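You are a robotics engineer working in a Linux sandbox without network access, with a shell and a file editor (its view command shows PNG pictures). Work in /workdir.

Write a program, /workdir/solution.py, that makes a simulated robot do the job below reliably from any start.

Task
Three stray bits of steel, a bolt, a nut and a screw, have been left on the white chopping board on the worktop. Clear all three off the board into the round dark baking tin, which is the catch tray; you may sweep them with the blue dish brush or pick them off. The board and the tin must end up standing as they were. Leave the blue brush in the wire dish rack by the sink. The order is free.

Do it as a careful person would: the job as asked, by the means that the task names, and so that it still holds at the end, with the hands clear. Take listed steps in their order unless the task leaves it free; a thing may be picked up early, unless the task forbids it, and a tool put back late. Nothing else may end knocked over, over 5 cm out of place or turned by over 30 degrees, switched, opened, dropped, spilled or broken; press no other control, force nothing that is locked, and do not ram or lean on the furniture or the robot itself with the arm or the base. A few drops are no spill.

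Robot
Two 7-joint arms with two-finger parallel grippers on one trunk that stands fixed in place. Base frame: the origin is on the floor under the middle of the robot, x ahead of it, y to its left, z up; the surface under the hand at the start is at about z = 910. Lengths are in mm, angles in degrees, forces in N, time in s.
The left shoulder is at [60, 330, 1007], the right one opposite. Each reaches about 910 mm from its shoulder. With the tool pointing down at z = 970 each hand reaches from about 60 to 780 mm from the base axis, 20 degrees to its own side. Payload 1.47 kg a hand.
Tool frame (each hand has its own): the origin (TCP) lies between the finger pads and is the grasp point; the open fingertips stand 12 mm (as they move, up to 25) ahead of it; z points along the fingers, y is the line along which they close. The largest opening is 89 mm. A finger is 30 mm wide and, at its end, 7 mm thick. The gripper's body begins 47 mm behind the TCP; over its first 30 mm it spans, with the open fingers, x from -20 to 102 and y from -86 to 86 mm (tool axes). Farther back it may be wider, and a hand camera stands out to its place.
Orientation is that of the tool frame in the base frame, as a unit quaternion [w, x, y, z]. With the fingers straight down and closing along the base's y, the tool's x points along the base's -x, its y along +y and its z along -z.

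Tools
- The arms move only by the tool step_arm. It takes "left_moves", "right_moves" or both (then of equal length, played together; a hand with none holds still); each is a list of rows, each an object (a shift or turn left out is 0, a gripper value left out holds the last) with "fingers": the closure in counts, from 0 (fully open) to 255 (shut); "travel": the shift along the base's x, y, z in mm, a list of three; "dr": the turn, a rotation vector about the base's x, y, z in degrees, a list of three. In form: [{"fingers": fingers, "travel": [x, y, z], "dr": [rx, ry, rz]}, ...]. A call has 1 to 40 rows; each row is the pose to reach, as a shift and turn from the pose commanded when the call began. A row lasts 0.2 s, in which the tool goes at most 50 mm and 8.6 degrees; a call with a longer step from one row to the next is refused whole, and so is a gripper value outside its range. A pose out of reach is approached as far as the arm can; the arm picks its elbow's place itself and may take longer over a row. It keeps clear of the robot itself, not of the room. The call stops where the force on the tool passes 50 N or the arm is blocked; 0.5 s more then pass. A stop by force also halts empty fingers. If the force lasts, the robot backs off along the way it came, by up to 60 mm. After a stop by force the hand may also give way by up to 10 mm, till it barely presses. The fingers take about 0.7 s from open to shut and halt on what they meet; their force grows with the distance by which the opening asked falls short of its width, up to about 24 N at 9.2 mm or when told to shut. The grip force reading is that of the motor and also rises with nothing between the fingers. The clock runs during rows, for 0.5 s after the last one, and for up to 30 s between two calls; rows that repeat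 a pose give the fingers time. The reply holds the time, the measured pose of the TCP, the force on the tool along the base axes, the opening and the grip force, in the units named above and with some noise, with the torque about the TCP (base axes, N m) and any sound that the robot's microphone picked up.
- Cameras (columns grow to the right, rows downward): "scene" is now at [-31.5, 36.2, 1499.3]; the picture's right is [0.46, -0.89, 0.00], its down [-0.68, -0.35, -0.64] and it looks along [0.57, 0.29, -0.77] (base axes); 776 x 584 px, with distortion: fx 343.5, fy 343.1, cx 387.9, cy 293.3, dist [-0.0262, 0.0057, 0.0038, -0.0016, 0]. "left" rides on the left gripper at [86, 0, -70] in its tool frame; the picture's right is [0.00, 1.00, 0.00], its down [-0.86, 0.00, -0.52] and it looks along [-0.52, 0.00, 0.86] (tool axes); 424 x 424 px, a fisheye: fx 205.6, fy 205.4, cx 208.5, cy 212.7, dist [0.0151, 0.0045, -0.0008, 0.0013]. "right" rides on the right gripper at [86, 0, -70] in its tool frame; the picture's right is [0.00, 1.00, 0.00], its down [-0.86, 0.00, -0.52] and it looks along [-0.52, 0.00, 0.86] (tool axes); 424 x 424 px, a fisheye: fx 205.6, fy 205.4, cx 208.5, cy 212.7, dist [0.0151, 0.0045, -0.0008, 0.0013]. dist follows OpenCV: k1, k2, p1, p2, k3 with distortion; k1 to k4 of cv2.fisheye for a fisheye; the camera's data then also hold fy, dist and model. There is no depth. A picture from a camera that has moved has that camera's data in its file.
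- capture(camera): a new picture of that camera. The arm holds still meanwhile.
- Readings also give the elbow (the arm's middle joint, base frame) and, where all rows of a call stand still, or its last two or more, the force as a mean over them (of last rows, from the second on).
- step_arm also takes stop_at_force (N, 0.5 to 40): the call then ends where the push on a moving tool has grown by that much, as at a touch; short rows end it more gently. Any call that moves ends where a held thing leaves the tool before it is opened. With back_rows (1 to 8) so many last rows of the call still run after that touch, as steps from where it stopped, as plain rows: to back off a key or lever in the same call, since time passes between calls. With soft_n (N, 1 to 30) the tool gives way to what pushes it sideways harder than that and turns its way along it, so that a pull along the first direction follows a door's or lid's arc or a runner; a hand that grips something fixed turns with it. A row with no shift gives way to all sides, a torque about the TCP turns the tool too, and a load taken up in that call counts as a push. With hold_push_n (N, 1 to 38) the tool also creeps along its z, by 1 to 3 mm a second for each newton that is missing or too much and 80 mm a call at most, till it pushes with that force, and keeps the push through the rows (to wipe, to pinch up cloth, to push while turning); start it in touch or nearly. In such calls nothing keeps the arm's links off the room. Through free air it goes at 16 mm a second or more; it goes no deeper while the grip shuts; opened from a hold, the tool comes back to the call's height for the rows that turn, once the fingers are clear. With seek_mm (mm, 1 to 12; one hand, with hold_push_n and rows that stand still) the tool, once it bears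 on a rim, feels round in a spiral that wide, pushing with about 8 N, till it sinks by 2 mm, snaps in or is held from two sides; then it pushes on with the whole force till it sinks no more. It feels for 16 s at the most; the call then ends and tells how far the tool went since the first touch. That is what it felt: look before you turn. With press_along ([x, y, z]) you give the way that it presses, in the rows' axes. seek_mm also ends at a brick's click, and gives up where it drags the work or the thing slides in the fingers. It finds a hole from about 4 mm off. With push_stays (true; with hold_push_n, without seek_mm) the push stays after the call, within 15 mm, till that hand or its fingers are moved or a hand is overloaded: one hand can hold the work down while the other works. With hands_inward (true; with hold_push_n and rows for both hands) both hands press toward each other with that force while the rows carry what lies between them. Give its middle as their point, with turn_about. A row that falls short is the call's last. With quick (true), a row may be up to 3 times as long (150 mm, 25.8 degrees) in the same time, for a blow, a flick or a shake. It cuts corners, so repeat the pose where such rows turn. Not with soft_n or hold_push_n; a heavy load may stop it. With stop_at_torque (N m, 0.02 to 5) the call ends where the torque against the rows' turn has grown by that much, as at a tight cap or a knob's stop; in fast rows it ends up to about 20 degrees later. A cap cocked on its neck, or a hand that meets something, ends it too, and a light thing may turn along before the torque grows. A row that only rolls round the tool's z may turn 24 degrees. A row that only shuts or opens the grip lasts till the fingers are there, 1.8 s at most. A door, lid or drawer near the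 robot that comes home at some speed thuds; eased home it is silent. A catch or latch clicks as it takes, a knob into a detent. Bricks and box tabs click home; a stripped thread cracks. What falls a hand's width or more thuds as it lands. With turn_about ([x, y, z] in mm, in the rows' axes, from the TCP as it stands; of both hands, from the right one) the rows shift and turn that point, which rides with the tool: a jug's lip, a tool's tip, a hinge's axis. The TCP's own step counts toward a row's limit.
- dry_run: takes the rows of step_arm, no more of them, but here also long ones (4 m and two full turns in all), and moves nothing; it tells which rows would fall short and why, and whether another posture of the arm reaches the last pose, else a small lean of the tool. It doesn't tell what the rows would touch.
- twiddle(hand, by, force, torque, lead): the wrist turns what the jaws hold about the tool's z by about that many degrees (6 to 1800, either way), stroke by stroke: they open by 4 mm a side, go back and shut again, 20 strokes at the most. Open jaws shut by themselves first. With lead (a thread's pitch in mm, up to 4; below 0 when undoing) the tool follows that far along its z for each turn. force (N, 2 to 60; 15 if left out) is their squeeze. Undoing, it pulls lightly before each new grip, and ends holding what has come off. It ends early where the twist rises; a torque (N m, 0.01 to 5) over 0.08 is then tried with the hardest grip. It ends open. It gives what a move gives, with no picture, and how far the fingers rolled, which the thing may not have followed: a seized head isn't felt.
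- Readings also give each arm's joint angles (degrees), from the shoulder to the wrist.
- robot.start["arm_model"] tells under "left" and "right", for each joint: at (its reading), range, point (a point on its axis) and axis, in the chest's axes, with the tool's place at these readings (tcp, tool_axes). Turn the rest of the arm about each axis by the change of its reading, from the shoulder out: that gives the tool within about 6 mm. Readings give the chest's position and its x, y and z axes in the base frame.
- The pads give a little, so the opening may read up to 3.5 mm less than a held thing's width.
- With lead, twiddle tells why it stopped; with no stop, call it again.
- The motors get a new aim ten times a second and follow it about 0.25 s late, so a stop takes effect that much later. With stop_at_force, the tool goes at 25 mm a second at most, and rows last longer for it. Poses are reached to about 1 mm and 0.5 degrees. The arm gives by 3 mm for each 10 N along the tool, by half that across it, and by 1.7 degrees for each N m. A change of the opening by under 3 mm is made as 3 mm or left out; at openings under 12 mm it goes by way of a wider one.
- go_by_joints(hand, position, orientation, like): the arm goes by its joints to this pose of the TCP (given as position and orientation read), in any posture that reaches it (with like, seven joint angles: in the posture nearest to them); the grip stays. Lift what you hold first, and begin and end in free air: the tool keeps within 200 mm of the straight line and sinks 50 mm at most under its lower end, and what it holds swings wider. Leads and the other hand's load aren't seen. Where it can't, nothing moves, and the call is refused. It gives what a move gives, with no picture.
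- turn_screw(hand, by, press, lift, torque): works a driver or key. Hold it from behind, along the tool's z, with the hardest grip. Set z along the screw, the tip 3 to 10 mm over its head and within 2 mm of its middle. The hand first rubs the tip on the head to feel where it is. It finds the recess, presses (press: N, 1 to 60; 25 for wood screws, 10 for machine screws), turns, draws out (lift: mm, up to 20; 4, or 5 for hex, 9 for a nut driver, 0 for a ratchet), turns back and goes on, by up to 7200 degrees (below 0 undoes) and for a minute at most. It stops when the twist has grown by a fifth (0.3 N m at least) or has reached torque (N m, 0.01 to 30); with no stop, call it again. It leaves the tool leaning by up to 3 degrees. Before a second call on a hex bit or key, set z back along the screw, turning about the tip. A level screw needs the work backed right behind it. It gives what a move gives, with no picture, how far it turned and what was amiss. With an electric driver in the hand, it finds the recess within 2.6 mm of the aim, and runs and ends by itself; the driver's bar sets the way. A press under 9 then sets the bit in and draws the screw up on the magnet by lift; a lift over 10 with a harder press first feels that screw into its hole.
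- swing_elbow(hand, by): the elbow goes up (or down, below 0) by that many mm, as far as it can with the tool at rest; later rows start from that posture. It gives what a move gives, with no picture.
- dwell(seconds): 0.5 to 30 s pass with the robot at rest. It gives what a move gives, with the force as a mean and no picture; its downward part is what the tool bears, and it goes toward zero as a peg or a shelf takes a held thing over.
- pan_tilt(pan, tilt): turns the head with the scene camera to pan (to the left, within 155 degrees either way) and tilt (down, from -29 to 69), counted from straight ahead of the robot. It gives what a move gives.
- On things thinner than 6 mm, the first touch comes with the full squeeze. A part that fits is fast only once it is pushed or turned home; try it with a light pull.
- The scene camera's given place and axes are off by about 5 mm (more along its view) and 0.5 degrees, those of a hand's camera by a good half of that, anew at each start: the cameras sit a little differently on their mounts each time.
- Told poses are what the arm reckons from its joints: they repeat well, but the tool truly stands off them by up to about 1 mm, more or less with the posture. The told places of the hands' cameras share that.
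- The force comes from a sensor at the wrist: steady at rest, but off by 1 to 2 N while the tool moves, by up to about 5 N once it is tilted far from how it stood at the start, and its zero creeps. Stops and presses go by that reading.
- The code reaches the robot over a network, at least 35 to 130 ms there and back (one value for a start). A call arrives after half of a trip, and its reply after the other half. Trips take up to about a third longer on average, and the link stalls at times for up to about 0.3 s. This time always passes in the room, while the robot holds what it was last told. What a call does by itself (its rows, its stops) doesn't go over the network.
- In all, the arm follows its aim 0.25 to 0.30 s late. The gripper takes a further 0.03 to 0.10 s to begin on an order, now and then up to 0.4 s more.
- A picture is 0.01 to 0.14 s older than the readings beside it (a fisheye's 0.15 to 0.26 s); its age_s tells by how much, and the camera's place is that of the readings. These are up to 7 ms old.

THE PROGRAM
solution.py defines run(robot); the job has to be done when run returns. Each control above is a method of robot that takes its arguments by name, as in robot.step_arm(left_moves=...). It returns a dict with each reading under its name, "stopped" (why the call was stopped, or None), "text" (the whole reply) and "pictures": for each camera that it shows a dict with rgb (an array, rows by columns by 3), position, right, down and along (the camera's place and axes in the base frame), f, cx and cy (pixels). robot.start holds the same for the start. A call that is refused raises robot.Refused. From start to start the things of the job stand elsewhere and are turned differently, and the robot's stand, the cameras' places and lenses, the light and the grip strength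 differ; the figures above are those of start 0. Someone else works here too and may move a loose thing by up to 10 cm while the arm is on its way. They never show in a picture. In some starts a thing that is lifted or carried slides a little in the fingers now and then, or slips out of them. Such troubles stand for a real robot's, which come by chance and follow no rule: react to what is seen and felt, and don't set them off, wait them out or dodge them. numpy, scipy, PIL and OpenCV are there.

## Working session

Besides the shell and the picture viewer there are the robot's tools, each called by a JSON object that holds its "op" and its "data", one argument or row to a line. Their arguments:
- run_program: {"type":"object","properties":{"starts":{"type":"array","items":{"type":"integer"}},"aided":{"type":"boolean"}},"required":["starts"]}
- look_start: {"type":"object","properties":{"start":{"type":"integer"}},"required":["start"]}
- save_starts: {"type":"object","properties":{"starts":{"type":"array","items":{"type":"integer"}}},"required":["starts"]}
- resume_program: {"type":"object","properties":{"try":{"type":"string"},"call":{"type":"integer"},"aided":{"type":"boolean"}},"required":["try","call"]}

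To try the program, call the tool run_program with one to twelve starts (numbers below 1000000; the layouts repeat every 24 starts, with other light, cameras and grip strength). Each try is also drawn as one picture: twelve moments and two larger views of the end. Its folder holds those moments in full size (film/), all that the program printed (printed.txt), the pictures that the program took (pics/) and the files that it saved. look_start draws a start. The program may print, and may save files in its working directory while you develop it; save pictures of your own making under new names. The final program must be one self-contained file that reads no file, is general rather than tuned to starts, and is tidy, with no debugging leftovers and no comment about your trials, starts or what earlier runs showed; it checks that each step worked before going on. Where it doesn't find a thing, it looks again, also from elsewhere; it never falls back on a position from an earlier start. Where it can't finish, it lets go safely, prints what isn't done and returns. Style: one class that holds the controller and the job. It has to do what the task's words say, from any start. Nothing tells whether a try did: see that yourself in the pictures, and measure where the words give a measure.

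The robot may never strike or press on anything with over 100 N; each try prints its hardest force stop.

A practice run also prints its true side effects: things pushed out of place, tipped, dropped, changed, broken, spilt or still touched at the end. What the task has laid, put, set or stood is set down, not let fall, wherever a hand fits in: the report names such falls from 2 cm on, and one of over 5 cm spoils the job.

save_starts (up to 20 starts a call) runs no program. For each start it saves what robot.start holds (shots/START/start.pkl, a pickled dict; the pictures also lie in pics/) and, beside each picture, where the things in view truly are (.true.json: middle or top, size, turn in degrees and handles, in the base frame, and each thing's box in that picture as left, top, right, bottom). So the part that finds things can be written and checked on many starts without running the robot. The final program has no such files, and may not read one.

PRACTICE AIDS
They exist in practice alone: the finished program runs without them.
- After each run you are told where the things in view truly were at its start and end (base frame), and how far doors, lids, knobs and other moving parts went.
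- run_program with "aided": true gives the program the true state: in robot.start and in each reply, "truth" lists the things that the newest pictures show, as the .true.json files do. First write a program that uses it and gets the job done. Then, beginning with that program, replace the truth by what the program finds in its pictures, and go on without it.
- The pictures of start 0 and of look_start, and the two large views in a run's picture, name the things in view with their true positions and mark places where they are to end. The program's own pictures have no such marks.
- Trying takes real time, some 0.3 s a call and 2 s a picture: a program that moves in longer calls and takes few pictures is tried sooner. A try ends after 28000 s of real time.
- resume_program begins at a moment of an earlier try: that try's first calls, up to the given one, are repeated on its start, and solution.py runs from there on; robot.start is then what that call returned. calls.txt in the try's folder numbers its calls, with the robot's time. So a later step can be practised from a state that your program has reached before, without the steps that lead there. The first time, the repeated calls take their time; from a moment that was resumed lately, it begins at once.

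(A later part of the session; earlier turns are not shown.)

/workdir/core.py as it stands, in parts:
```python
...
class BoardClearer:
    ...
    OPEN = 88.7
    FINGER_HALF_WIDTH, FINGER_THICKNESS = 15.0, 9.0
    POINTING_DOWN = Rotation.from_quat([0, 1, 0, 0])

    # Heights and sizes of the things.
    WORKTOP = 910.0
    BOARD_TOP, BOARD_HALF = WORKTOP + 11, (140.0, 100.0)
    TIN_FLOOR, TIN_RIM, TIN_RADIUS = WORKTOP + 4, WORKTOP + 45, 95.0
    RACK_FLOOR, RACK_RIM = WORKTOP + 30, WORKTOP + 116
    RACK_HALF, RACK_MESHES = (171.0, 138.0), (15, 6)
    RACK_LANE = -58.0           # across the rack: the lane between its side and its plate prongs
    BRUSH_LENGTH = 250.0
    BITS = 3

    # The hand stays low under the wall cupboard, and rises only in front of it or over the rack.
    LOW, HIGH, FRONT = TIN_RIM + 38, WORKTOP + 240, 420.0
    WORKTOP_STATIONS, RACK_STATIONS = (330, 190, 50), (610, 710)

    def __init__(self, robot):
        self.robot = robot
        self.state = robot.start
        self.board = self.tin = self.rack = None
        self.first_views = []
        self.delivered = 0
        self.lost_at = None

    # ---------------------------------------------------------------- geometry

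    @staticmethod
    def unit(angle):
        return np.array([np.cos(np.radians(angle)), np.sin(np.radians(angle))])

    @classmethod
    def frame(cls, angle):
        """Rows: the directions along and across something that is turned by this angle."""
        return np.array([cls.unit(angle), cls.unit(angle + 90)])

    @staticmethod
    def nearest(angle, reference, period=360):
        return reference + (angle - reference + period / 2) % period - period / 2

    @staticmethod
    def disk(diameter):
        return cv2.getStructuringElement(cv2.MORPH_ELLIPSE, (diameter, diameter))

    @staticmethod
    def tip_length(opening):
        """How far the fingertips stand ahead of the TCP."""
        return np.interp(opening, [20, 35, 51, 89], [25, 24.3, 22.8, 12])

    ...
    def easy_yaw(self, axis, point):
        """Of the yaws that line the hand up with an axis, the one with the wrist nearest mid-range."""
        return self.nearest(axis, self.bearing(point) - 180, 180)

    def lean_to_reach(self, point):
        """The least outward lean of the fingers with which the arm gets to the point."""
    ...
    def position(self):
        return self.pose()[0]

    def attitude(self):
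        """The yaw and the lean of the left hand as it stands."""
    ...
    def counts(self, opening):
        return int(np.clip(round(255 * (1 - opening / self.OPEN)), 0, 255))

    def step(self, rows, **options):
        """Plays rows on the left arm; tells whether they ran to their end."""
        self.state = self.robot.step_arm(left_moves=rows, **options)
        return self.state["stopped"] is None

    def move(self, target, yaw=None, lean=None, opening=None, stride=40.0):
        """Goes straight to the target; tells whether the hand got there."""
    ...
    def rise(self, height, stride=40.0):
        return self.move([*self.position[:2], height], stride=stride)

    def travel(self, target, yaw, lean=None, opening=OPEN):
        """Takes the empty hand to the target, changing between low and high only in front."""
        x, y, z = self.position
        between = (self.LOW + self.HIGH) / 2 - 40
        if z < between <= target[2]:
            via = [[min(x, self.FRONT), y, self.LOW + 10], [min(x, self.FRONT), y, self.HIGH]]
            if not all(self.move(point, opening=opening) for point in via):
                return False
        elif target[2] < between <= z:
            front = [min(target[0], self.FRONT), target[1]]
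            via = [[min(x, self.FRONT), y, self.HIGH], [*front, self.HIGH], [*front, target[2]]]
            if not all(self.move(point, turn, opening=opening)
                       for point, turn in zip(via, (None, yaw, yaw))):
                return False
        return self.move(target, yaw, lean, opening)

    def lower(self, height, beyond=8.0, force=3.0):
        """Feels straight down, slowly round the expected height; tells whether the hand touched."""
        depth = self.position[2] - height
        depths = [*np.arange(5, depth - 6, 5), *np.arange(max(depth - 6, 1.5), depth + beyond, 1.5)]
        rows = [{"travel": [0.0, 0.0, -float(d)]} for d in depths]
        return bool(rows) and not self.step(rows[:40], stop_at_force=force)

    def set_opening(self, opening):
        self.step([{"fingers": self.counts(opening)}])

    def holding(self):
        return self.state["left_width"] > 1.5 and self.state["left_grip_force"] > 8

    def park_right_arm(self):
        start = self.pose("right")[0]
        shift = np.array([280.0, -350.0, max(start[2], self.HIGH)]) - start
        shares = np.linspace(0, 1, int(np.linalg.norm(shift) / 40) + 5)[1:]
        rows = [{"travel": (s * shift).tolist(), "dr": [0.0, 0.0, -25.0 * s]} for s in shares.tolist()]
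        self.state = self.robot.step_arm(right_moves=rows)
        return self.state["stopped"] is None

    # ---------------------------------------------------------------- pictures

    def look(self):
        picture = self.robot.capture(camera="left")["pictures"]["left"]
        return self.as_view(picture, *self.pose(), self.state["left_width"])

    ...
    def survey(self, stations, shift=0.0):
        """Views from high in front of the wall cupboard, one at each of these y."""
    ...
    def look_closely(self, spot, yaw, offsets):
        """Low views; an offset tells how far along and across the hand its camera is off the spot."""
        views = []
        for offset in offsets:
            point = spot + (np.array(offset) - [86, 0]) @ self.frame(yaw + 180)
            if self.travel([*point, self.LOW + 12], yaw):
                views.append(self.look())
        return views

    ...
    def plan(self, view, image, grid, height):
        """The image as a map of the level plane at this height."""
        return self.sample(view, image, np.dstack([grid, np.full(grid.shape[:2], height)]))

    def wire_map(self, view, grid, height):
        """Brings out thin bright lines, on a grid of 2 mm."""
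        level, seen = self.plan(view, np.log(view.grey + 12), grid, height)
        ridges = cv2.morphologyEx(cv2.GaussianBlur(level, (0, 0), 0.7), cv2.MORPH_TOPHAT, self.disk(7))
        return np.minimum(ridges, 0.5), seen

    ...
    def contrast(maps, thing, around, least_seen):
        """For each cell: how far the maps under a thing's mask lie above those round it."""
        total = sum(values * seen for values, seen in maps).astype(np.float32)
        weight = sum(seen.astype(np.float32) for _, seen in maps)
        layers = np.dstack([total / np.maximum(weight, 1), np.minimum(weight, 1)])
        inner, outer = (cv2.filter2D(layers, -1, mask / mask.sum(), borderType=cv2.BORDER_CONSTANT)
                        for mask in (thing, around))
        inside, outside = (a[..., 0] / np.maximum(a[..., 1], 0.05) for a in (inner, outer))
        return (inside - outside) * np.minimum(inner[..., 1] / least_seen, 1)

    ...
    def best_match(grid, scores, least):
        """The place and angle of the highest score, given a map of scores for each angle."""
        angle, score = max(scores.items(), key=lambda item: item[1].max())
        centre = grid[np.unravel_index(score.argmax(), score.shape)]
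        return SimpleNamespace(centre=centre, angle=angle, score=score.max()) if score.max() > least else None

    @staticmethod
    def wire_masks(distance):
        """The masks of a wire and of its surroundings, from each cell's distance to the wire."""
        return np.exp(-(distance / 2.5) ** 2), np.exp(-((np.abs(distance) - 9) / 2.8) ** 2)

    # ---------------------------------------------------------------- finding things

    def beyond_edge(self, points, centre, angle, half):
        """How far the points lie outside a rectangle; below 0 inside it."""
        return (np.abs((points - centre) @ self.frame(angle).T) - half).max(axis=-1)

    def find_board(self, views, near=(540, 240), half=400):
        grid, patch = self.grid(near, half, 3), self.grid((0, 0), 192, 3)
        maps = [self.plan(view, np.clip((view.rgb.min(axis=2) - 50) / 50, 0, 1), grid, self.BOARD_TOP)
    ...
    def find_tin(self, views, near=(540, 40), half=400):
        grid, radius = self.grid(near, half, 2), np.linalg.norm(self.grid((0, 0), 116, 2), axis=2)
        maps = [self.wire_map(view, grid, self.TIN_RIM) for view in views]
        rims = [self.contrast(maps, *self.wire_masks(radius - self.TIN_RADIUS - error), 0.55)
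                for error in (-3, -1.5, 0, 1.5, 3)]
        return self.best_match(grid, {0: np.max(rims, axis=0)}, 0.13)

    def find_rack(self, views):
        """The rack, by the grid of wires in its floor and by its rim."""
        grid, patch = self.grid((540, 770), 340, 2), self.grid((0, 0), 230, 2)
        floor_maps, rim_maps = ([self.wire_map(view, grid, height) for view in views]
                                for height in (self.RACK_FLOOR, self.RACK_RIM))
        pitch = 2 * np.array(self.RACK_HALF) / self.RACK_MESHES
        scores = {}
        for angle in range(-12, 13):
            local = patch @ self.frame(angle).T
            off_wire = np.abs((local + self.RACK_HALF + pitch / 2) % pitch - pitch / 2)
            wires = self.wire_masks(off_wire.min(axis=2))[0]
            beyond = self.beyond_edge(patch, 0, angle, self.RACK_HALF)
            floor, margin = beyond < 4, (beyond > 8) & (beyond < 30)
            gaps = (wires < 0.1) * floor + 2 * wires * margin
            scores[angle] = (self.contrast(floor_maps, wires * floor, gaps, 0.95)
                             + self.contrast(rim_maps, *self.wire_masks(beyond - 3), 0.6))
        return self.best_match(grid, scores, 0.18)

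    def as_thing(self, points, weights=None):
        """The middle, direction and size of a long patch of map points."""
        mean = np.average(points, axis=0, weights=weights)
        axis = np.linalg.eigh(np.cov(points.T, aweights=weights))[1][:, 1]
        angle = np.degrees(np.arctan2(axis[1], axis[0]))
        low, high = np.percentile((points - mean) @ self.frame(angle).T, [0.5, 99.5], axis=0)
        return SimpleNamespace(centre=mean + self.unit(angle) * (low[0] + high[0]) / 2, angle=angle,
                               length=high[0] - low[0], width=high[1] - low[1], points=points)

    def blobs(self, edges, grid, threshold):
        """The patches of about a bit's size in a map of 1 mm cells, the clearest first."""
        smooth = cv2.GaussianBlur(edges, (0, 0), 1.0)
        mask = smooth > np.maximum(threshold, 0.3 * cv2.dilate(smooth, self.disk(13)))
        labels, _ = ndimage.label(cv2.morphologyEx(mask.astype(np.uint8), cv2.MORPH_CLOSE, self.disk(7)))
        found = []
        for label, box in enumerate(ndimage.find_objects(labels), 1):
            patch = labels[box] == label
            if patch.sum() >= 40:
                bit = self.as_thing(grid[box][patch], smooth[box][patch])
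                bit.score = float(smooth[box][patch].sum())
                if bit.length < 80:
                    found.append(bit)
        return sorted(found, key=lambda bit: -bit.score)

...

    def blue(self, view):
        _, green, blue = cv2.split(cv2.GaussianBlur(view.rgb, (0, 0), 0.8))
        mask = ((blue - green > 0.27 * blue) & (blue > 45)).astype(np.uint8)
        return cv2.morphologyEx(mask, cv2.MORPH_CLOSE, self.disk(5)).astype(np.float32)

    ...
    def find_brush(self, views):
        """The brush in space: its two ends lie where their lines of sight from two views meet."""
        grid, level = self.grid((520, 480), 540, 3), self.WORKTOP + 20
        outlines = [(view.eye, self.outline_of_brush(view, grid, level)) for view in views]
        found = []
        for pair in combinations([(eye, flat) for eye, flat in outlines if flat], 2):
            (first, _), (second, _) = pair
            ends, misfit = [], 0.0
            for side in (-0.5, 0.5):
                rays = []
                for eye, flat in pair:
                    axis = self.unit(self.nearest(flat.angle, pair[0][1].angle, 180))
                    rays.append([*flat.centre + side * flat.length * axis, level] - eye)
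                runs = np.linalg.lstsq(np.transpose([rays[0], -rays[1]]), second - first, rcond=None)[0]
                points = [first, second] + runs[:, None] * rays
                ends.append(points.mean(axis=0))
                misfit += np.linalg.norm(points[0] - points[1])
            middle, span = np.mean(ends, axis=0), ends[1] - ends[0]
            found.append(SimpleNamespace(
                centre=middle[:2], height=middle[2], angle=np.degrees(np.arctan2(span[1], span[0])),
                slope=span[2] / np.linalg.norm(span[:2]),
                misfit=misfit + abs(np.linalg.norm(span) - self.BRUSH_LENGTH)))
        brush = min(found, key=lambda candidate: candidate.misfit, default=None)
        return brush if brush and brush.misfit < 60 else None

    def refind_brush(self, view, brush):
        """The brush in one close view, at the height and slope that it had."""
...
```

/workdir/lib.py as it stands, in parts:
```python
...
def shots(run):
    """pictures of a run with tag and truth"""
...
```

```bash
cd /workdir && python - <<'E'
s=open('core.py').read()
a=s.index('    def find_rack'); b=s.index('    def as_thing')
s=s[:a]+'''    def find_rack(self, views):
        """The rack, by the grid of wires in its floor; its far end, in plain sight, counts most."""
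        grid, patch = self.grid((540, 770), 340, 2), self.grid((0, 0), 230, 2)
        maps = [self.wire_map(view, grid, self.RACK_FLOOR) for view in views]
        pitch = 2 * np.array(self.RACK_HALF) / self.RACK_MESHES
        scores = {}
        for angle in range(-12, 13):
            local = patch @ self.frame(angle).T
            off_wire = np.abs((local + self.RACK_HALF + pitch / 2) % pitch - pitch / 2)
            wires = np.exp(-(off_wire.min(axis=2) / 2.5) ** 2)
            beyond = self.beyond_edge(patch, 0, angle, self.RACK_HALF)
            floor, margin = beyond < 4, (beyond > 8) & (beyond < 30)
            weight = 1 + 4 * (local[..., 0] > self.RACK_HALF[0] - 1.5 * pitch[0])
            gaps = (wires < 0.1) * floor + 5 * wires * margin
            scores[angle] = self.contrast(maps, weight * wires * floor, weight * gaps, 0.95)
        return self.best_match(grid, scores, 0.13)

'''+s[b:]
a=s.index('    @staticmethod\n    def wire_masks'); b=s.index('    # ---------------------------------------------------------------- finding things')
s=s[:a]+s[b:]
s=s.replace('''        rims = [self.contrast(maps, *self.wire_masks(radius - self.TIN_RADIUS - error), 0.55)
                for error in (-3, -1.5, 0, 1.5, 3)]
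        return self.best_match(grid, {0: np.max(rims, axis=0)}, 0.13)
''','''        scores = []
        for size in self.TIN_RADIUS + np.arange(-3, 4, 1.5):
            rim, beside = (np.exp(-((np.abs(radius - size) - off) / 2.5) ** 2) for off in (0, 9))
            scores.append(self.contrast(maps, rim, beside, 0.55))
        return self.best_match(grid, {0: np.max(scores, axis=0)}, 0.13)
''')
s=s.replace("WORKTOP + 30, WORKTOP + 116","WORKTOP + 30, WORKTOP + 129")
a=s.index('    def blobs'); b=s.index('    def blue(')
s=s[:a]+'''    def blobs(self, maps, grid, threshold, floor):
        """The patches of about a bit's size in maps of 1 mm cells, the clearest first."""
        smooth = cv2.GaussianBlur(self.merge(maps)[0], (0, 0), 1.0)
        mask = smooth > np.maximum(threshold, 0.3 * cv2.dilate(smooth, self.disk(13)))
        labels, _ = ndimage.label(cv2.morphologyEx(mask.astype(np.uint8), cv2.MORPH_CLOSE, self.disk(7)))
        found = []
        for label, box in enumerate(ndimage.find_objects(labels), 1):
            patch = labels[box] == label
            if patch.sum() >= 40:
                bit = self.as_thing(grid[box][patch], smooth[box][patch])
                bit.score, bit.floor = float(smooth[box][patch].sum()), floor
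                if bit.length < 85 and bit.width > 4.5:
                    found.append(bit)
        return sorted(found, key=lambda bit: -bit.score)

    def brightness(self, view, grid, floor):
        """A map of log brightness at the height of a bit that lies on this floor."""
        level, seen = self.plan(view, np.log(view.grey + 20), grid, floor + 3)
        return cv2.GaussianBlur(level, (0, 0), 0.6), seen

    def find_bits_on_board(self, views):
        """Steel is about as bright as the board, so it is told by its sharp edges."""
        grid = self.grid(self.board.centre, 180, 1)
        on_board = self.beyond_edge(grid, self.board.centre, self.board.angle, self.BOARD_HALF) < -7
        maps = []
        for view in views:
            level, seen = self.brightness(view, grid, self.BOARD_TOP)
            # The worktop, also where it shows through the hanging hole, is dark over a wide area.
            dark = (level < np.median(level[on_board]) - 0.7).astype(np.uint8)
            wide = cv2.morphologyEx(dark, cv2.MORPH_OPEN, self.disk(15))
            worktop = cv2.dilate(dark & cv2.dilate(wide, self.disk(41)), self.disk(15))
            edges = cv2.morphologyEx(level, cv2.MORPH_GRADIENT, self.disk(3))
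            maps.append((edges, seen & on_board & (worktop == 0)))
        return self.blobs(maps, grid, 0.11, self.BOARD_TOP)

    def find_bits_in_tin(self, views):
        grid = self.grid(self.tin.centre, 110, 1)
        maps = []
        for view in views:
            level, seen = self.brightness(view, grid, self.TIN_FLOOR)
            share = (view.eye[2] - self.TIN_RIM) / (view.eye[2] - self.TIN_FLOOR)
            at_rim = view.eye[:2] + share * (grid - view.eye[:2])
            seen &= np.linalg.norm(grid - self.tin.centre, axis=2) < self.TIN_RADIUS - 18
            seen &= np.linalg.norm(at_rim - self.tin.centre, axis=2) < self.TIN_RADIUS - 12
            maps.append((cv2.morphologyEx(level, cv2.MORPH_TOPHAT, self.disk(17)), seen))
        return self.blobs(maps, grid, 0.25, self.TIN_FLOOR)

'''+s[b:]
a=s.index('    @staticmethod\n    def contrast'); b=s.index('        inner, outer =')
s=s[:a]+'''    @staticmethod
    def merge(maps):
        """The mean of several maps, each where it is in sight, and where any of them is."""
        total = sum(values * seen for values, seen in maps).astype(np.float32)
        weight = sum(seen.astype(np.float32) for _, seen in maps)
        return total / np.maximum(weight, 1), np.minimum(weight, 1)

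    def contrast(self, maps, thing, around, least_seen):
        """For each cell: how far the maps under a thing's mask lie above those round it."""
        layers = np.dstack(self.merge(maps))
'''+s[b:]
open('core.py','w').write(s)
E
python ev.py | grep -v -E "tinheld|close|  end|  brush"
```

```text
2 board (array([-4., -3.]), 0.0, np.float32(0.76)) tin (array([-6., -3.]), 0.0, np.float32(0.24)) rack (array([-5., -4.]), 0.0, np.float32(0.31)) end (array([-5., -4.]), 0.0, np.float32(0.26))
    board bolt[-2.2  2.5] a-5 36x19 s169 | crew[-5.5  2.8] a-2 31x14 s74 |  nut[-1.1  2.3] a-5 16x19 s70
    bit bolt[-3.  3.] a-1 38x19 s115 | crew[-4.7  2.9] a2 35x9 s76
    tin crew[-4.1  4. ] a-32 30x5 s105
    board bolt[-2.5  3.9] a-2 36x19 s165 |  nut[-1.5  3.3] a-0 17x18 s69
    bit bolt[-3.9  2.5] a2 34x16 s179 |  nut[-1.   3.6] a72 18x16 s75
    bit bolt[-4.3  2.8] a-5 37x19 s158 |  nut[-1.5  2.7] a0 17x15 s97
    tin  nut[-1.5  3.6] a-38 16x14 s122 | crew[-3.2  4.1] a-32 31x6 s108
    board bolt[-2.9  5. ] a1 34x21 s162
    bit bolt[-4.5  3. ] a-0 39x15 s140
    tin bolt[-3.4  4.2] a-31 33x7 s300 |  nut[-2.   4.5] a-24 15x15 s128 | crew[-3.4  3.7] a-31 31x5 s87
3 board (array([ 1., -3.]), 0.0, np.float32(0.81)) tin (array([ 2., -3.]), 0.0, np.float32(0.36)) rack (array([ 3., -2.]), 0.0, np.float32(0.26)) end (array([ 3., -2.]), 0.0, np.float32(0.24))
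    board bolt[-2.  -1.2] a-2 34x19 s175 | crew[-2.5 -1.7] a-2 33x13 s73 |  nut[ 0.3 -2.2] a-13 17x17 s73
    bit bolt[-2.5 -0.2] a-0 37x20 s125 | crew[-4.4 -2.2] a1 35x10 s50
    tin crew[-3.7 -0.5] a-37 32x5 s115
    board bolt[-1.  -2.4] a-1 36x19 s175 |  nut[ 1.5 -3.1] a-13 17x17 s65
    bit bolt[-1.7 -1.7] a-1 35x17 s177 |  nut[ 0.5 -2.4] a1 17x15 s85
    tin  nut[-2.4 -0.8] a29 16x15 s123 | crew[-3.2 -1. ] a-38 32x7 s118
    board bolt[-1.   0.5] a-1 34x22 s190
    bit bolt[-3.5 -2.2] a-1 37x16 s107
    tin bolt[-3.5 -0.6] a-35 34x8 s353 | crew[-3.5 -0.7] a-37 32x6 s126 |  nut[-2.3 -0.6] a-25 15x15 s125
5 board (array([-3.,  0.]), 0.0, np.float32(0.71)) tin (array([-4.,  5.]), 0.0, np.float32(0.26)) rack (array([-5., -2.]), 0.0, np.float32(0.24)) end (array([-5., -2.]), 0.0, np.float32(0.21))
    board bolt[-2.   1.4] a-2 32x18 s136 |  nut[3.9 0.5] a-17 16x14 s71 | crew[-2.   4.5] a1 32x13 s65
    bit bolt[ 1.  -1.2] a-1 36x18 s97 | crew[-0.   1.8] a4 30x9 s25
    bit bolt[-1.5 -1.1] a2 35x17 s89 |  nut[ 4.2 -2.2] a-26 19x16 s69 | crew[-0.5  1.2] a-1 33x9 s53 |  nut[-81.2  60.9] a22 10x5 s7
    tin crew[-0.8  4. ] a-37 30x6 s90
    board bolt[-2.   2.7] a-3 32x18 s149 |  nut[3.8 1.8] a-15 17x14 s71
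    bit bolt[-1.5  3.3] a0 33x14 s125 |  nut[4.  2.8] a-1 16x14 s87 |  nut[-90.3  15.8] a73 14x7 s17
    tin  nut[-0.   3.1] a-36 15x14 s115 | crew[-0.8  4. ] a-36 30x6 s95
    board bolt[-1.5  1.9] a-1 33x18 s156
    bit bolt[0.5 2.5] a-0 35x14 s116
    tin bolt[-1.3  1.9] a-36 32x8 s285 |  nut[0.4 3.2] a-50 14x14 s101 | crew[-0.5  4. ] a-36 30x5 s87
8 board (array([3., 4.]), 0.0, np.float32(0.8)) tin (array([2., 3.]), 0.0, np.float32(0.29)) rack (array([3., 4.]), 0.0, np.float32(0.3)) end (array([5., 4.]), 0.0, np.float32(0.24))
    board bolt[ 1.5 -1.8] a-1 37x22 s161 | crew[ 0.9 -1.9] a3 32x13 s83 |  nut[ 4.  -3.1] a-10 21x17 s68
    bit bolt[ 1.5 -3.4] a1 37x21 s111 | crew[ 0.1 -2.6] a2 34x11 s58
    tin crew[-2.5 -3.8] a-39 30x6 s88
    board bolt[ 1.4 -1.3] a3 35x22 s174 |  nut[ 5.1 -4.8] a-48 19x21 s75
    bit bolt[ 0.9 -2.3] a4 34x21 s169 |  nut[ 4.5 -3.2] a9 17x19 s82
    tin  nut[-0.8 -4. ] a-37 15x14 s114 | crew[-4.4 -2.8] a-38 35x6 s83
    board bolt[ 1.5 -0.7] a1 35x19 s169
    bit bolt[ 1.  -3.1] a0 36x15 s126
    tin bolt[-1.6 -4.2] a-36 33x7 s319 |  nut[-0.7 -3.6] a-41 16x14 s129 | crew[-3.4 -3.5] a-39 30x6 s74
```

```bash
cd /workdir && python - <<'E'
s=open('core.py').read()
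s=s.replace('''                if bit.length < 85 and bit.width > 4.5:
''','''                if bit.length < 85:
''')
s=s.replace("        return self.blobs(maps, grid, 0.11, self.BOARD_TOP)\n","        return [bit for bit in self.blobs(maps, grid, 0.11, self.BOARD_TOP) if bit.width > 6]\n")
s=s.replace('''        self.first_views = []
        self.delivered = 0
        self.lost_at = None
''','''        self.gripping = False
        self.first_views = []
        self.in_tin = 0
        self.misses = []            # places where a bit seemed to lie and none was gripped
        self.lost_at = None
''')
a=s.index('    def travel(self'); b=s.index('    def park_right_arm')
s=s[:a]+'''    def travel(self, target, yaw, lean=None, opening=OPEN):
        """Takes the hand to the target, changing between low and high only in front of the cupboard."""
        x, y, z = self.position
        opening = None if self.gripping else opening
        via = []
        if z < self.UNDER_CUPBOARD < target[2]:
            via = [([min(x, self.FRONT), y, height], None) for height in (self.LOW + 10, self.HIGH)]
        elif target[2] < self.UNDER_CUPBOARD < z:
            via = [([min(x, self.FRONT), y, self.HIGH], None)]
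            via += [([min(target[0], self.FRONT), target[1], height], yaw) for height in (self.HIGH, target[2])]
        return (all(self.move(point, turn, opening=opening) for point, turn in via)
                and self.move(target, yaw, lean, opening))

    def lower(self, height, beyond=8.0):
        """Feels straight down, slowly near the expected height; gives the height of the touch, if any."""
        for goal, pace, force in ((height + 7, 12.0, 6.0), (height - beyond, 1.5, 3.0)):
            depth = self.position[2] - goal
            depths = np.linspace(0, depth, int(abs(depth) / pace) + 2)[1:].tolist()
            if depth > 0 and not self.step([{"travel": [0.0, 0.0, -d]} for d in depths], stop_at_force=force):
                return self.position[2]
        return None

    def grip(self):
        self.gripping = True
        self.step([{"fingers": 255}])
        return self.holding()

    def release(self, opening):
        self.gripping = False
        self.step([{"fingers": self.counts(opening)}])

    def holding(self):
        """Whether something is between the shut fingers; a slack grip is first given time to close."""
        if self.gripping and self.state["left_grip_force"] < 12:
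            self.step([{"fingers": 255}] * 3)
        return self.gripping and self.state["left_width"] > 2

    def carry(self, target, yaw=None, lean=None, stride=40.0):
        """Moves what the hand holds; tells whether it arrived, still held."""
        arrived = self.move(target, yaw, lean, stride=stride)
        return self.holding() and arrived

    def set_down(self, floor):
        """Lowers what the hand holds till it bears on something, and opens just enough to leave it."""
        if self.holding():
            self.lower(floor + self.tip_length(0), beyond=30)
        self.release(self.state["left_width"] + 12)
        self.rise(max(self.position[2] + 20, self.LOW))

'''+s[b:]
s=s.replace("    LOW, HIGH, FRONT = TIN_RIM + 38, WORKTOP + 240, 420.0\n    WORKTOP_STATIONS, RACK_STATIONS = (330, 190, 50), (610, 710)",
"    LOW, UNDER_CUPBOARD, HIGH, FRONT = WORKTOP + 85, WORKTOP + 120, WORKTOP + 240, 420.0\n    BOARD_STATIONS, BRUSH_STATIONS, RACK_STATIONS = (330, 190, 50), (470, 330), (610, 710)")
s=s.replace("    BITS = 3\n","    BITS = 3\n    TIN_SLOTS = ((-22, -32), (-22, 32), (20, 0))    # outward and across, from the tin's middle\n")
s=s.replace("[*point, self.LOW + 12]","[*point, self.LOW + 10]")
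s=s.replace('''                slope=span[2] / np.linalg.norm(span[:2]),
''','''                slope=slope if abs(slope) > 0.3 else 0.0,
''').replace('''            found.append(SimpleNamespace(
                centre=middle''','''            slope = span[2] / np.linalg.norm(span[:2])      # a small one is only its raised head
            found.append(SimpleNamespace(
                centre=middle''')
s+='''
    def search(self, name, find, stations, views=()):
        """Finds a thing in these views, or else in new ones, taken each time from a little elsewhere."""
        found = find(views) if views else None
        for shift in (25, 70, 0):
            if not found:
                views = self.survey(stations, shift)
                found = find(views) if views else None
        if not found:
            raise LookupError(f"the {name} was not found")
        return found

    # ---------------------------------------------------------------- the bits

    def bits_on_board(self):
        """Looks the board over from close by, and follows it if it has been moved."""
        for _ in range(3):
            views = self.look_closely(self.board.centre, -180, [(70, 0), (-35, 0)])
            board = self.find_board(views, self.board.centre, 300) if views else None
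            settled = board and np.linalg.norm(board.centre - self.board.centre) < 30
            self.board = board or self.search("board", self.find_board, self.BOARD_STATIONS)
            if settled:
                break
        return self.find_bits_on_board(views) if views else []

    def count_bits_in_tin(self):
        views = self.look_closely(self.tin.centre, self.bearing(self.tin.centre) - 180, [(20, 0)])
        tin = self.find_tin(views, self.tin.centre, 240) if views else None
        if not tin:
            return 0
        self.tin = tin
        return sum(bit.score > 45 for bit in self.find_bits_in_tin(views))

    def bits_on_worktop(self):
        return []

    def missed(self, bit):
        return sum(np.linalg.norm(place - bit.centre) < 8 for place in self.misses)

    def plan_grip(self, bit, neighbours):
        """The place, angle and opening at which the fingers take the bit and miss what lies by it."""
        obstacles = [other.points for other in neighbours if np.linalg.norm(other.centre - bit.centre) > 8]
        obstacles = np.vstack([*obstacles, self.SHOULDER[:2]])
        is_round = bit.length < 26
        natural = self.bearing(bit.centre) if is_round else bit.angle
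        plans = []
        for turn, shift, slack in product(range(-90, 90, 15), range(-12, 13, 4), (20, 14, 8)):
            angle = natural + turn
            centre = bit.centre + shift * self.unit(angle)
            opening = max(np.ptp(bit.points @ self.unit(angle + 90)), 14) + slack
            footprint = self.FINGER_HALF_WIDTH, opening / 2 + self.FINGER_THICKNESS
            crowding = max(6 - self.beyond_edge(obstacles, centre, angle, footprint).min(), 0)
            cost = 3 * crowding + 0.4 * (abs(shift) - slack) + abs(turn) * (0.02 if is_round else 0.2)
            plans.append(SimpleNamespace(centre=centre, angle=angle, opening=opening, cost=cost))
        return min(plans, key=lambda plan: plan.cost)

    def hover(self, centre, angle, opening, height=LOW):
        """Sets the hand so that its fingertips stand right over this place."""
        lean = self.lean_to_reach(np.array([*centre, height]))
        tcp = centre - self.tip_length(opening) * np.sin(np.radians(lean))
        return self.travel([*tcp, height], self.easy_yaw(angle, centre), lean, opening)

    def pick_bit(self, bit, neighbours):
        """Looks at the bit again from right above it, feels down round it, grips it and lifts it."""
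        plan = self.plan_grip(bit, neighbours)
        if not self.hover(plan.centre, plan.angle, self.OPEN):
            return False
        seen = self.find_bits_on_board([self.look()])
        same = [other for other in seen if np.linalg.norm(other.centre - bit.centre) < 8]
        if not same and not self.missed(bit):
            return False
        plan = self.plan_grip((same or [bit])[0], neighbours + seen)
        if not self.hover(plan.centre, plan.angle, plan.opening):
            return False
        expected = bit.floor + self.tip_length(plan.opening) + 0.25 * np.linalg.norm(self.attitude()[1])
        touch = self.lower(expected)
        held = touch is not None and touch < expected + 6 and self.grip()
        if not held:
            self.release(plan.opening)
        self.rise(self.LOW, stride=20)
        return held

    def put_in_tin(self):
        """Carries the held bit over the tin, makes sure that the tin is there, and sets the bit down."""
        slot = self.TIN_SLOTS[self.in_tin % len(self.TIN_SLOTS)]
        for _ in range(4):
            bearing = self.bearing(self.tin.centre)
            spot = self.tin.centre + slot @ self.frame(bearing)
            if not (self.holding() and self.hover(spot, bearing, 0) and self.holding()):
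                return False
            tin = self.find_tin([self.look()], self.tin.centre, 240)
            settled = tin and np.linalg.norm(tin.centre - self.tin.centre) < 12
            self.tin = tin or self.search("tin", self.find_tin, self.BOARD_STATIONS)
            if settled:
                expected = self.TIN_FLOOR + self.tip_length(0)
                touch = self.lower(expected)
                if touch is not None and touch < expected + 16:
                    held = self.holding()
                    self.set_down(self.TIN_FLOOR)
                    return held
                self.rise(self.LOW)
        return False

    def clear_board(self):
        """Moves the bits into the tin one by one; tells whether all are in it and none on the board."""
        self.first_views = self.survey(self.BOARD_STATIONS)
        self.board = self.search("board", self.find_board, self.BOARD_STATIONS, self.first_views)
        self.tin = self.search("tin", self.find_tin, self.BOARD_STATIONS, self.first_views)
        for _ in range(15):
            all_in = self.in_tin >= self.BITS
            bits = self.bits_on_board()
            likely = [bit for bit in bits if bit.score > (40 if all_in else 20) and self.missed(bit) < 3]
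            if not likely:
                return all_in
            bit = min(likely, key=lambda bit: (self.missed(bit), bit.score < 40, self.plan_grip(bit, bits).cost))
            if not self.pick_bit(bit, bits):
                self.misses.append(bit.centre)
                continue
            if self.put_in_tin():
                self.in_tin += 1
            else:
                self.lost_at = self.position[:2]
                self.set_down(self.WORKTOP)
            self.in_tin = max(self.in_tin, self.count_bits_in_tin())
        return False

    # ---------------------------------------------------------------- the brush

    def lies_in_rack(self, brush):
        ends = brush.centre + np.outer([-0.5, 0.5], self.unit(brush.angle)) * self.BRUSH_LENGTH
        inside = self.beyond_edge(ends, self.rack.centre, self.rack.angle, self.RACK_HALF).max() < 10
        return inside and brush.height < self.RACK_FLOOR + 60

    def pick_brush(self, brush):
        """Follows the brush till it is seen right under the hand, then grips it by its middle."""
        opening, height = 51, max(self.LOW + 7, brush.height + 70)
        for _ in range(3):
            if not self.hover(brush.centre, brush.angle, opening, height):
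                return False
            before, brush = brush, self.refind_brush(self.look(), brush)
            if not brush:
                return False
            if np.linalg.norm(brush.centre - before.centre) < 20 and abs(brush.angle - before.angle) < 10:
                break
        if not self.hover(brush.centre, brush.angle, opening, height):
            return False
        expected = brush.height - 18 + self.tip_length(opening)
        touch = self.lower(expected + 5, beyond=20)
        if touch is not None:
            self.rise(touch + 4)
        held = (touch is None or touch < expected + 18) and self.grip()
        if not held:
            self.release(opening)
        return self.carry([*self.position[:2], height], stride=20)

    def lay_in_rack(self):
        """Carries the brush over the rack's side and sets it down along the free lane."""
        spot = self.rack.centre + self.RACK_LANE * self.unit(self.rack.angle + 90)
        yaw, over_rim = self.rack.angle - 180, self.RACK_RIM + 66
        x, y, z = self.position
        front = spot[0] - 80
        route = [([min(x, front), y, z], None), ([front, y, over_rim], yaw), ([*spot, over_rim], yaw)]
        if all(self.carry(point, turn) for point, turn in route):
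            self.move([*spot, self.RACK_RIM + 40], yaw, lean=(0, 0))
            self.lower(self.RACK_FLOOR + 28, beyond=14)
            self.release(self.state["left_width"] + 16)
            self.rise(over_rim)

    def put_brush_away(self):
        """Tells whether the brush was seen to lie in the rack."""
        for _ in range(8):
            views = self.survey(self.RACK_STATIONS)
            self.rack = self.search("rack", self.find_rack, self.RACK_STATIONS, views)
            brush = self.find_brush(views)
            if brush and self.lies_in_rack(brush):
                return True
            views += self.survey(self.BRUSH_STATIONS)
            stations = self.BRUSH_STATIONS[::-1] + self.RACK_STATIONS
            if self.pick_brush(self.search("brush", self.find_brush, stations, views)):
                self.lay_in_rack()
            if self.gripping:
                self.set_down(self.WORKTOP)
        return False

    # ---------------------------------------------------------------- the job

    def run(self):
        self.park_right_arm()
        for task, complaint in ((self.clear_board, "not all three bits are in the tin"),
                                (self.put_brush_away, "the brush is not in the rack")):
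            try:
                done = task()
            except (LookupError, self.robot.Refused) as error:
                done, complaint = False, f"{complaint} ({error})"
            if self.gripping:
                self.set_down(self.WORKTOP)
            if not done:
                print("Not done:", complaint)


def run(robot):
    BoardClearer(robot).run()
'''
open('core.py','w').write(s)
E
cat > devtail.py <<'E'


# ======================================================================= DEV ONLY
import pickle, time, sys
np.set_printoptions(precision=1, suppress=True, linewidth=220)
def _fmt(o):
    if isinstance(o, SimpleNamespace):
        if hasattr(o, 'rgb'): return 'view'
        return '{' + ' '.join(f"{k[:3]}={_fmt(v)}" for k, v in vars(o).items() if k != 'points') + '}'
    if isinstance(o, (list, tuple)): return '[' + ', '.join(_fmt(v) for v in o) + ']'
    if isinstance(o, (float, np.floating)): return f"{o:.2f}" if abs(o) < 2 else f"{o:.1f}"
    return str(o)
class Spy:
    def __init__(s, r, dev): s.r, s.d, s.start, s.Refused = r, dev, r.start, r.Refused
    def step_arm(s, **k):
        try: l = s.r.step_arm(**k)
        except s.r.Refused as e: s.d.log('REFUSED', e); print('REFUSED', e); raise
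        h = 'left' if 'left_moves' in k else 'right'
        extra = [x for x in l['text'].split('\n') if not x.startswith(('t:', 'left_', 'right_', 'chest', 'head', 'left joints', 'right joints', 'stopped'))]
        s.d.log(f"  {l['t']} {h[0]} n{len(k[h+'_moves'])}", l[h+'_position'], 'F', l[h+'_wrist_force'], 'w', l[h+'_width'], l[h+'_grip_force'], 'J', np.round(l[h+'_joint angles']).astype(int), 'Ez', round(l[h+'_elbow'][2]), (l['stopped'] or '')[:120], extra or '')
        if l['stopped'] and not k.get('stop_at_force'): s.d.note(f"STOP t={l['t']} {np.array(l[h+'_position'])} {l['stopped'][:90]}")
        s.d.minE = min(s.d.minE, l['left_elbow'][2]); return l
    def capture(s, **k):
        r = s.r.capture(**k); d = s.d
        for t in r.get('truth', []):
            o = d.T.get(t['name'])
            if t['name'] == 'dish rack' and 'top' not in t: d.T['rack body'] = t; continue
            if o and 'centre' in t and 'centre' in o and np.linalg.norm(np.array(o['centre']) - t['centre']) > 3: d.log('   MOVED', t['name'], o['centre'], t['centre'], t.get('yaw'), t.get('tilt'))
            d.T[t['name']] = t
        p = dict(r['pictures'][k['camera']]); p.pop('rgb')
        tag = '/'.join(sys._getframe(i).f_code.co_name for i in (2, 3, 4))
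        d.shots.append(dict(tag=tag, pic=p, truth=dict(d.T), width=d.state['left_width'], tcp=d.state['left_position'], q=d.state['left_orientation']))
        d.log(f"  pic {len(d.shots)-1} {tag}")
        pickle.dump(d.shots, open('shots.pkl', 'wb')); return r
class Dev(BoardClearer):
    def __init__(s, robot):
        s.f = open('log.txt', 'w'); s.T = {t['name']: t for t in robot.start.get('truth', []) if t['name'] != 'dish rack' or 'top' in t}; s.shots = []; s.notes = []; s.minE = 1e9
        super().__init__(Spy(robot, s))
    def log(s, *a): print(*a, file=s.f, flush=True)
    def note(s, t): s.notes.append(t); s.log('NOTE', t)
def _wrap(name):
    f = getattr(BoardClearer, name)
    def g(s, *a, **k):
        t0 = time.process_time(); r = f(s, *a, **k); s.log(name, '->', _fmt(r), f"({time.process_time()-t0:.1f}s)")
        if name in ('pick_bit', 'put_in_tin', 'pick_brush', 'find_board', 'find_tin', 'find_rack', 'refind_brush') and not r: s.note(f"{name} failed t={s.state['t']}")
        if name == 'count_bits_in_tin' and r != s.in_tin: s.note(f"count {r} vs {s.in_tin}")
        return r
    setattr(Dev, name, g)
for _n in dir(BoardClearer):
    if _n.startswith(('find_', 'refind_', 'pick_', 'put_', 'count_', 'lay_', 'lies_', 'clear_', 'bits_on')) or _n in ('lower', 'grip'): _wrap(_n)
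def run(robot):
    d = Dev(robot)
    try: d.run()
    finally: print(f"t={d.state['t']} pics={len(d.shots)} minElbow={d.minE:.0f} in_tin={d.in_tin}", *d.notes[:12], sep=' | ')
E
cat core.py devtail.py > solution.py && python -c "import solution"
```

```text
(no output)
```

{"op": "run_program", "data": {
  "starts": [24,26],
  "aided": true
}}

```text
start 24: the program ran to its end; ended at 149 s after 107 calls; force stops 0; side effects: none; picture: runs/006_start24/film.png
truly, at the start (base frame, mm): bolt middle [500.0, 239.0, 926.0], turned -90.0 degrees; sandwich tin middle [440.0, -21.0, 933.0], turned -90.0 degrees; steel nut middle [420.0, 239.0, 924.0], turned -90.0 degrees; steel screw middle [460.0, 169.0, 925.0], turned -90.0 degrees; dish brush middle [375.0, 447.0, 930.0], turned 32.0 degrees; dish rack top [490.0, 730.0, 941.0], turned 0.0 degrees; chopping board middle [460.0, 209.0, 915.0], turned 0.0 degrees; kitchen roll middle [710.0, 405.0, 1043.0], turned -90.0 degrees; front left burner cap middle [465.0, -270.0, 940.0], turned -90.0 degrees; front left pan support middle [465.0, -270.0, 938.0], turned -90.0 degrees; dishwasher start button middle [304.0, 95.0, 794.0], slid to -0.0 (shut 0.0, open 3.0)
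truly, at the end (base frame, mm): bolt middle [400.0, -24.0, 919.0], turned -133.0 degrees; sandwich tin middle [441.0, -22.0, 933.0], turned -90.0 degrees; steel nut middle [444.0, 20.0, 917.0], turned -114.0 degrees; steel screw middle [456.0, -35.0, 918.0], turned -133.0 degrees; dish brush middle [476.0, 738.0, 960.0], turned -1.0 degrees; dish rack top [490.0, 730.0, 941.0], turned 0.0 degrees; dish rack middle [481.0, 794.0, 973.0], turned 0.0 degrees; gas hob front left knob middle [360.0, -440.0, 929.0], turned to 0.0 degrees (shut 0.0, open 160.0); tap lever middle [305.0, 950.0, 992.0], turned to -0.0 degrees (shut 0.0, open 60.0); gas hob back left knob middle [360.0, -506.0, 929.0], turned to 0.0 degrees (shut 0.0, open 160.0); front left burner cap middle [465.0, -270.0, 940.0], turned -90.0 degrees; front left pan support middle [465.0, -270.0, 938.0], turned -90.0 degrees; tap spout middle [189.0, 955.0, 1185.0], turned to 0.0 degrees (shut 0.0, open 100.0); gas hob back right knob middle [360.0, -572.0, 929.0], turned to 0.0 degrees (shut 0.0, open 160.0); kitchen roll middle [710.0, 405.0, 1043.0], turned -90.0 degrees; gas hob front right knob middle [360.0, -638.0, 929.0], turned to 0.0 degrees (shut 0.0, open 160.0)
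truly, parts that move: dishwasher start button slides from 0 (shut) to 3 (open) mm: -0 at the start, -0 to -0 on the way, -0 at the end; gas hob front left knob turns from 0 (shut) to 160 (open) degrees: 0 at the start, 0 to 0 on the way, 0 at the end; gas hob back left knob turns from 0 (shut) to 160 (open) degrees: 0 at the start, 0 to 0 on the way, 0 at the end; gas hob back right knob turns from 0 (shut) to 160 (open) degrees: 0 at the start, 0 to 0 on the way, 0 at the end; gas hob front right knob turns from 0 (shut) to 160 (open) degrees: 0 at the start, 0 to 0 on the way, 0 at the end; dishwasher programme button slides from 0 (shut) to 3 (open) mm: -0 at the start, -0 to -0 on the way, -0 at the end; oven function knob turns from 0 (shut) to 180 (open) degrees: 0 at the start, 0 to 0 on the way, 0 at the end; tap lever turns from 0 (shut) to 60 (open) degrees: -0 at the start, -0 to -0 on the way, -0 at the end
t=148.4 pics=27 minElbow=1245 in_tin=3

start 26: the program ran to its end; ended at 161 s after 108 calls; force stops 0; side effects: none; picture: runs/006_start26/film.png
truly, at the start (base frame, mm): bolt middle [527.0, 270.0, 926.0], turned -90.0 degrees; sandwich tin middle [666.0, -39.0, 933.0], turned 168.0 degrees; steel nut middle [447.0, 270.0, 924.0], turned -90.0 degrees; steel screw middle [487.0, 200.0, 925.0], turned -90.0 degrees; dish brush middle [487.0, 420.0, 930.0], turned 0.0 degrees; dish rack top [590.0, 680.0, 941.0], turned 0.0 degrees; chopping board middle [487.0, 240.0, 915.0], turned 0.0 degrees; dishwasher power button middle [404.0, 356.0, 794.0], slid to -0.0 (shut 0.0, open 3.0); dishwasher start button middle [404.0, 45.0, 794.0], slid to -0.0 (shut 0.0, open 3.0); dishwasher programme button middle [404.0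, 101.0, 794.0], slid to -0.0 (shut 0.0, open 3.0)
truly, at the end (base frame, mm): bolt middle [627.0, -57.0, 919.0], turned -122.0 degrees; sandwich tin middle [666.0, -39.0, 933.0], turned 168.0 degrees; steel nut middle [677.0, -46.0, 917.0], turned -105.0 degrees; dish brush middle [585.0, 685.0, 960.0], turned -1.0 degrees; dish rack top [590.0, 680.0, 941.0], turned 0.0 degrees; dish rack middle [581.0, 744.0, 973.0], turned 0.0 degrees; tap lever middle [405.0, 900.0, 992.0], turned to -0.0 degrees (shut 0.0, open 60.0); tap spout middle [289.0, 905.0, 1185.0], turned to 0.0 degrees (shut 0.0, open 100.0); gas hob front left knob middle [460.0, -490.0, 929.0], turned to 0.0 degrees (shut 0.0, open 160.0); gas hob back left knob middle [460.0, -556.0, 929.0], turned to 0.0 degrees (shut 0.0, open 160.0); front left burner cap middle [565.0, -320.0, 940.0], turned -90.0 degrees; front left pan support middle [565.0, -320.0, 938.0], turned -90.0 degrees; kitchen roll middle [737.0, 436.0, 1043.0], turned -90.0 degrees; gas hob back right knob middle [460.0, -622.0, 929.0], turned to 0.0 degrees (shut 0.0, open 160.0); oven function knob middle [395.0, -280.0, 792.0], turned to 0.0 degrees (shut 0.0, open 180.0)
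truly, parts that move: dishwasher power button slides from 0 (shut) to 3 (open) mm: -0 at the start, -0 to -0 on the way, -0 at the end; dishwasher start button slides from 0 (shut) to 3 (open) mm: -0 at the start, -0 to -0 on the way, -0 at the end; dishwasher programme button slides from 0 (shut) to 3 (open) mm: -0 at the start, -0 to -0 on the way, -0 at the end; gas hob front left knob turns from 0 (shut) to 160 (open) degrees: 0 at the start, 0 to 0 on the way, 0 at the end; gas hob back left knob turns from 0 (shut) to 160 (open) degrees: 0 at the start, 0 to 0 on the way, 0 at the end; gas hob back right knob turns from 0 (shut) to 160 (open) degrees: 0 at the start, 0 to 0 on the way, 0 at the end; oven function knob turns from 0 (shut) to 180 (open) degrees: 0 at the start, 0 to 0 on the way, 0 at the end; tap lever turns from 0 (shut) to 60 (open) degrees: -0 at the start, -0 to -0 on the way, -0 at the end
t=160.8 pics=27 minElbow=1174 in_tin=4 | count 2 vs 1
```

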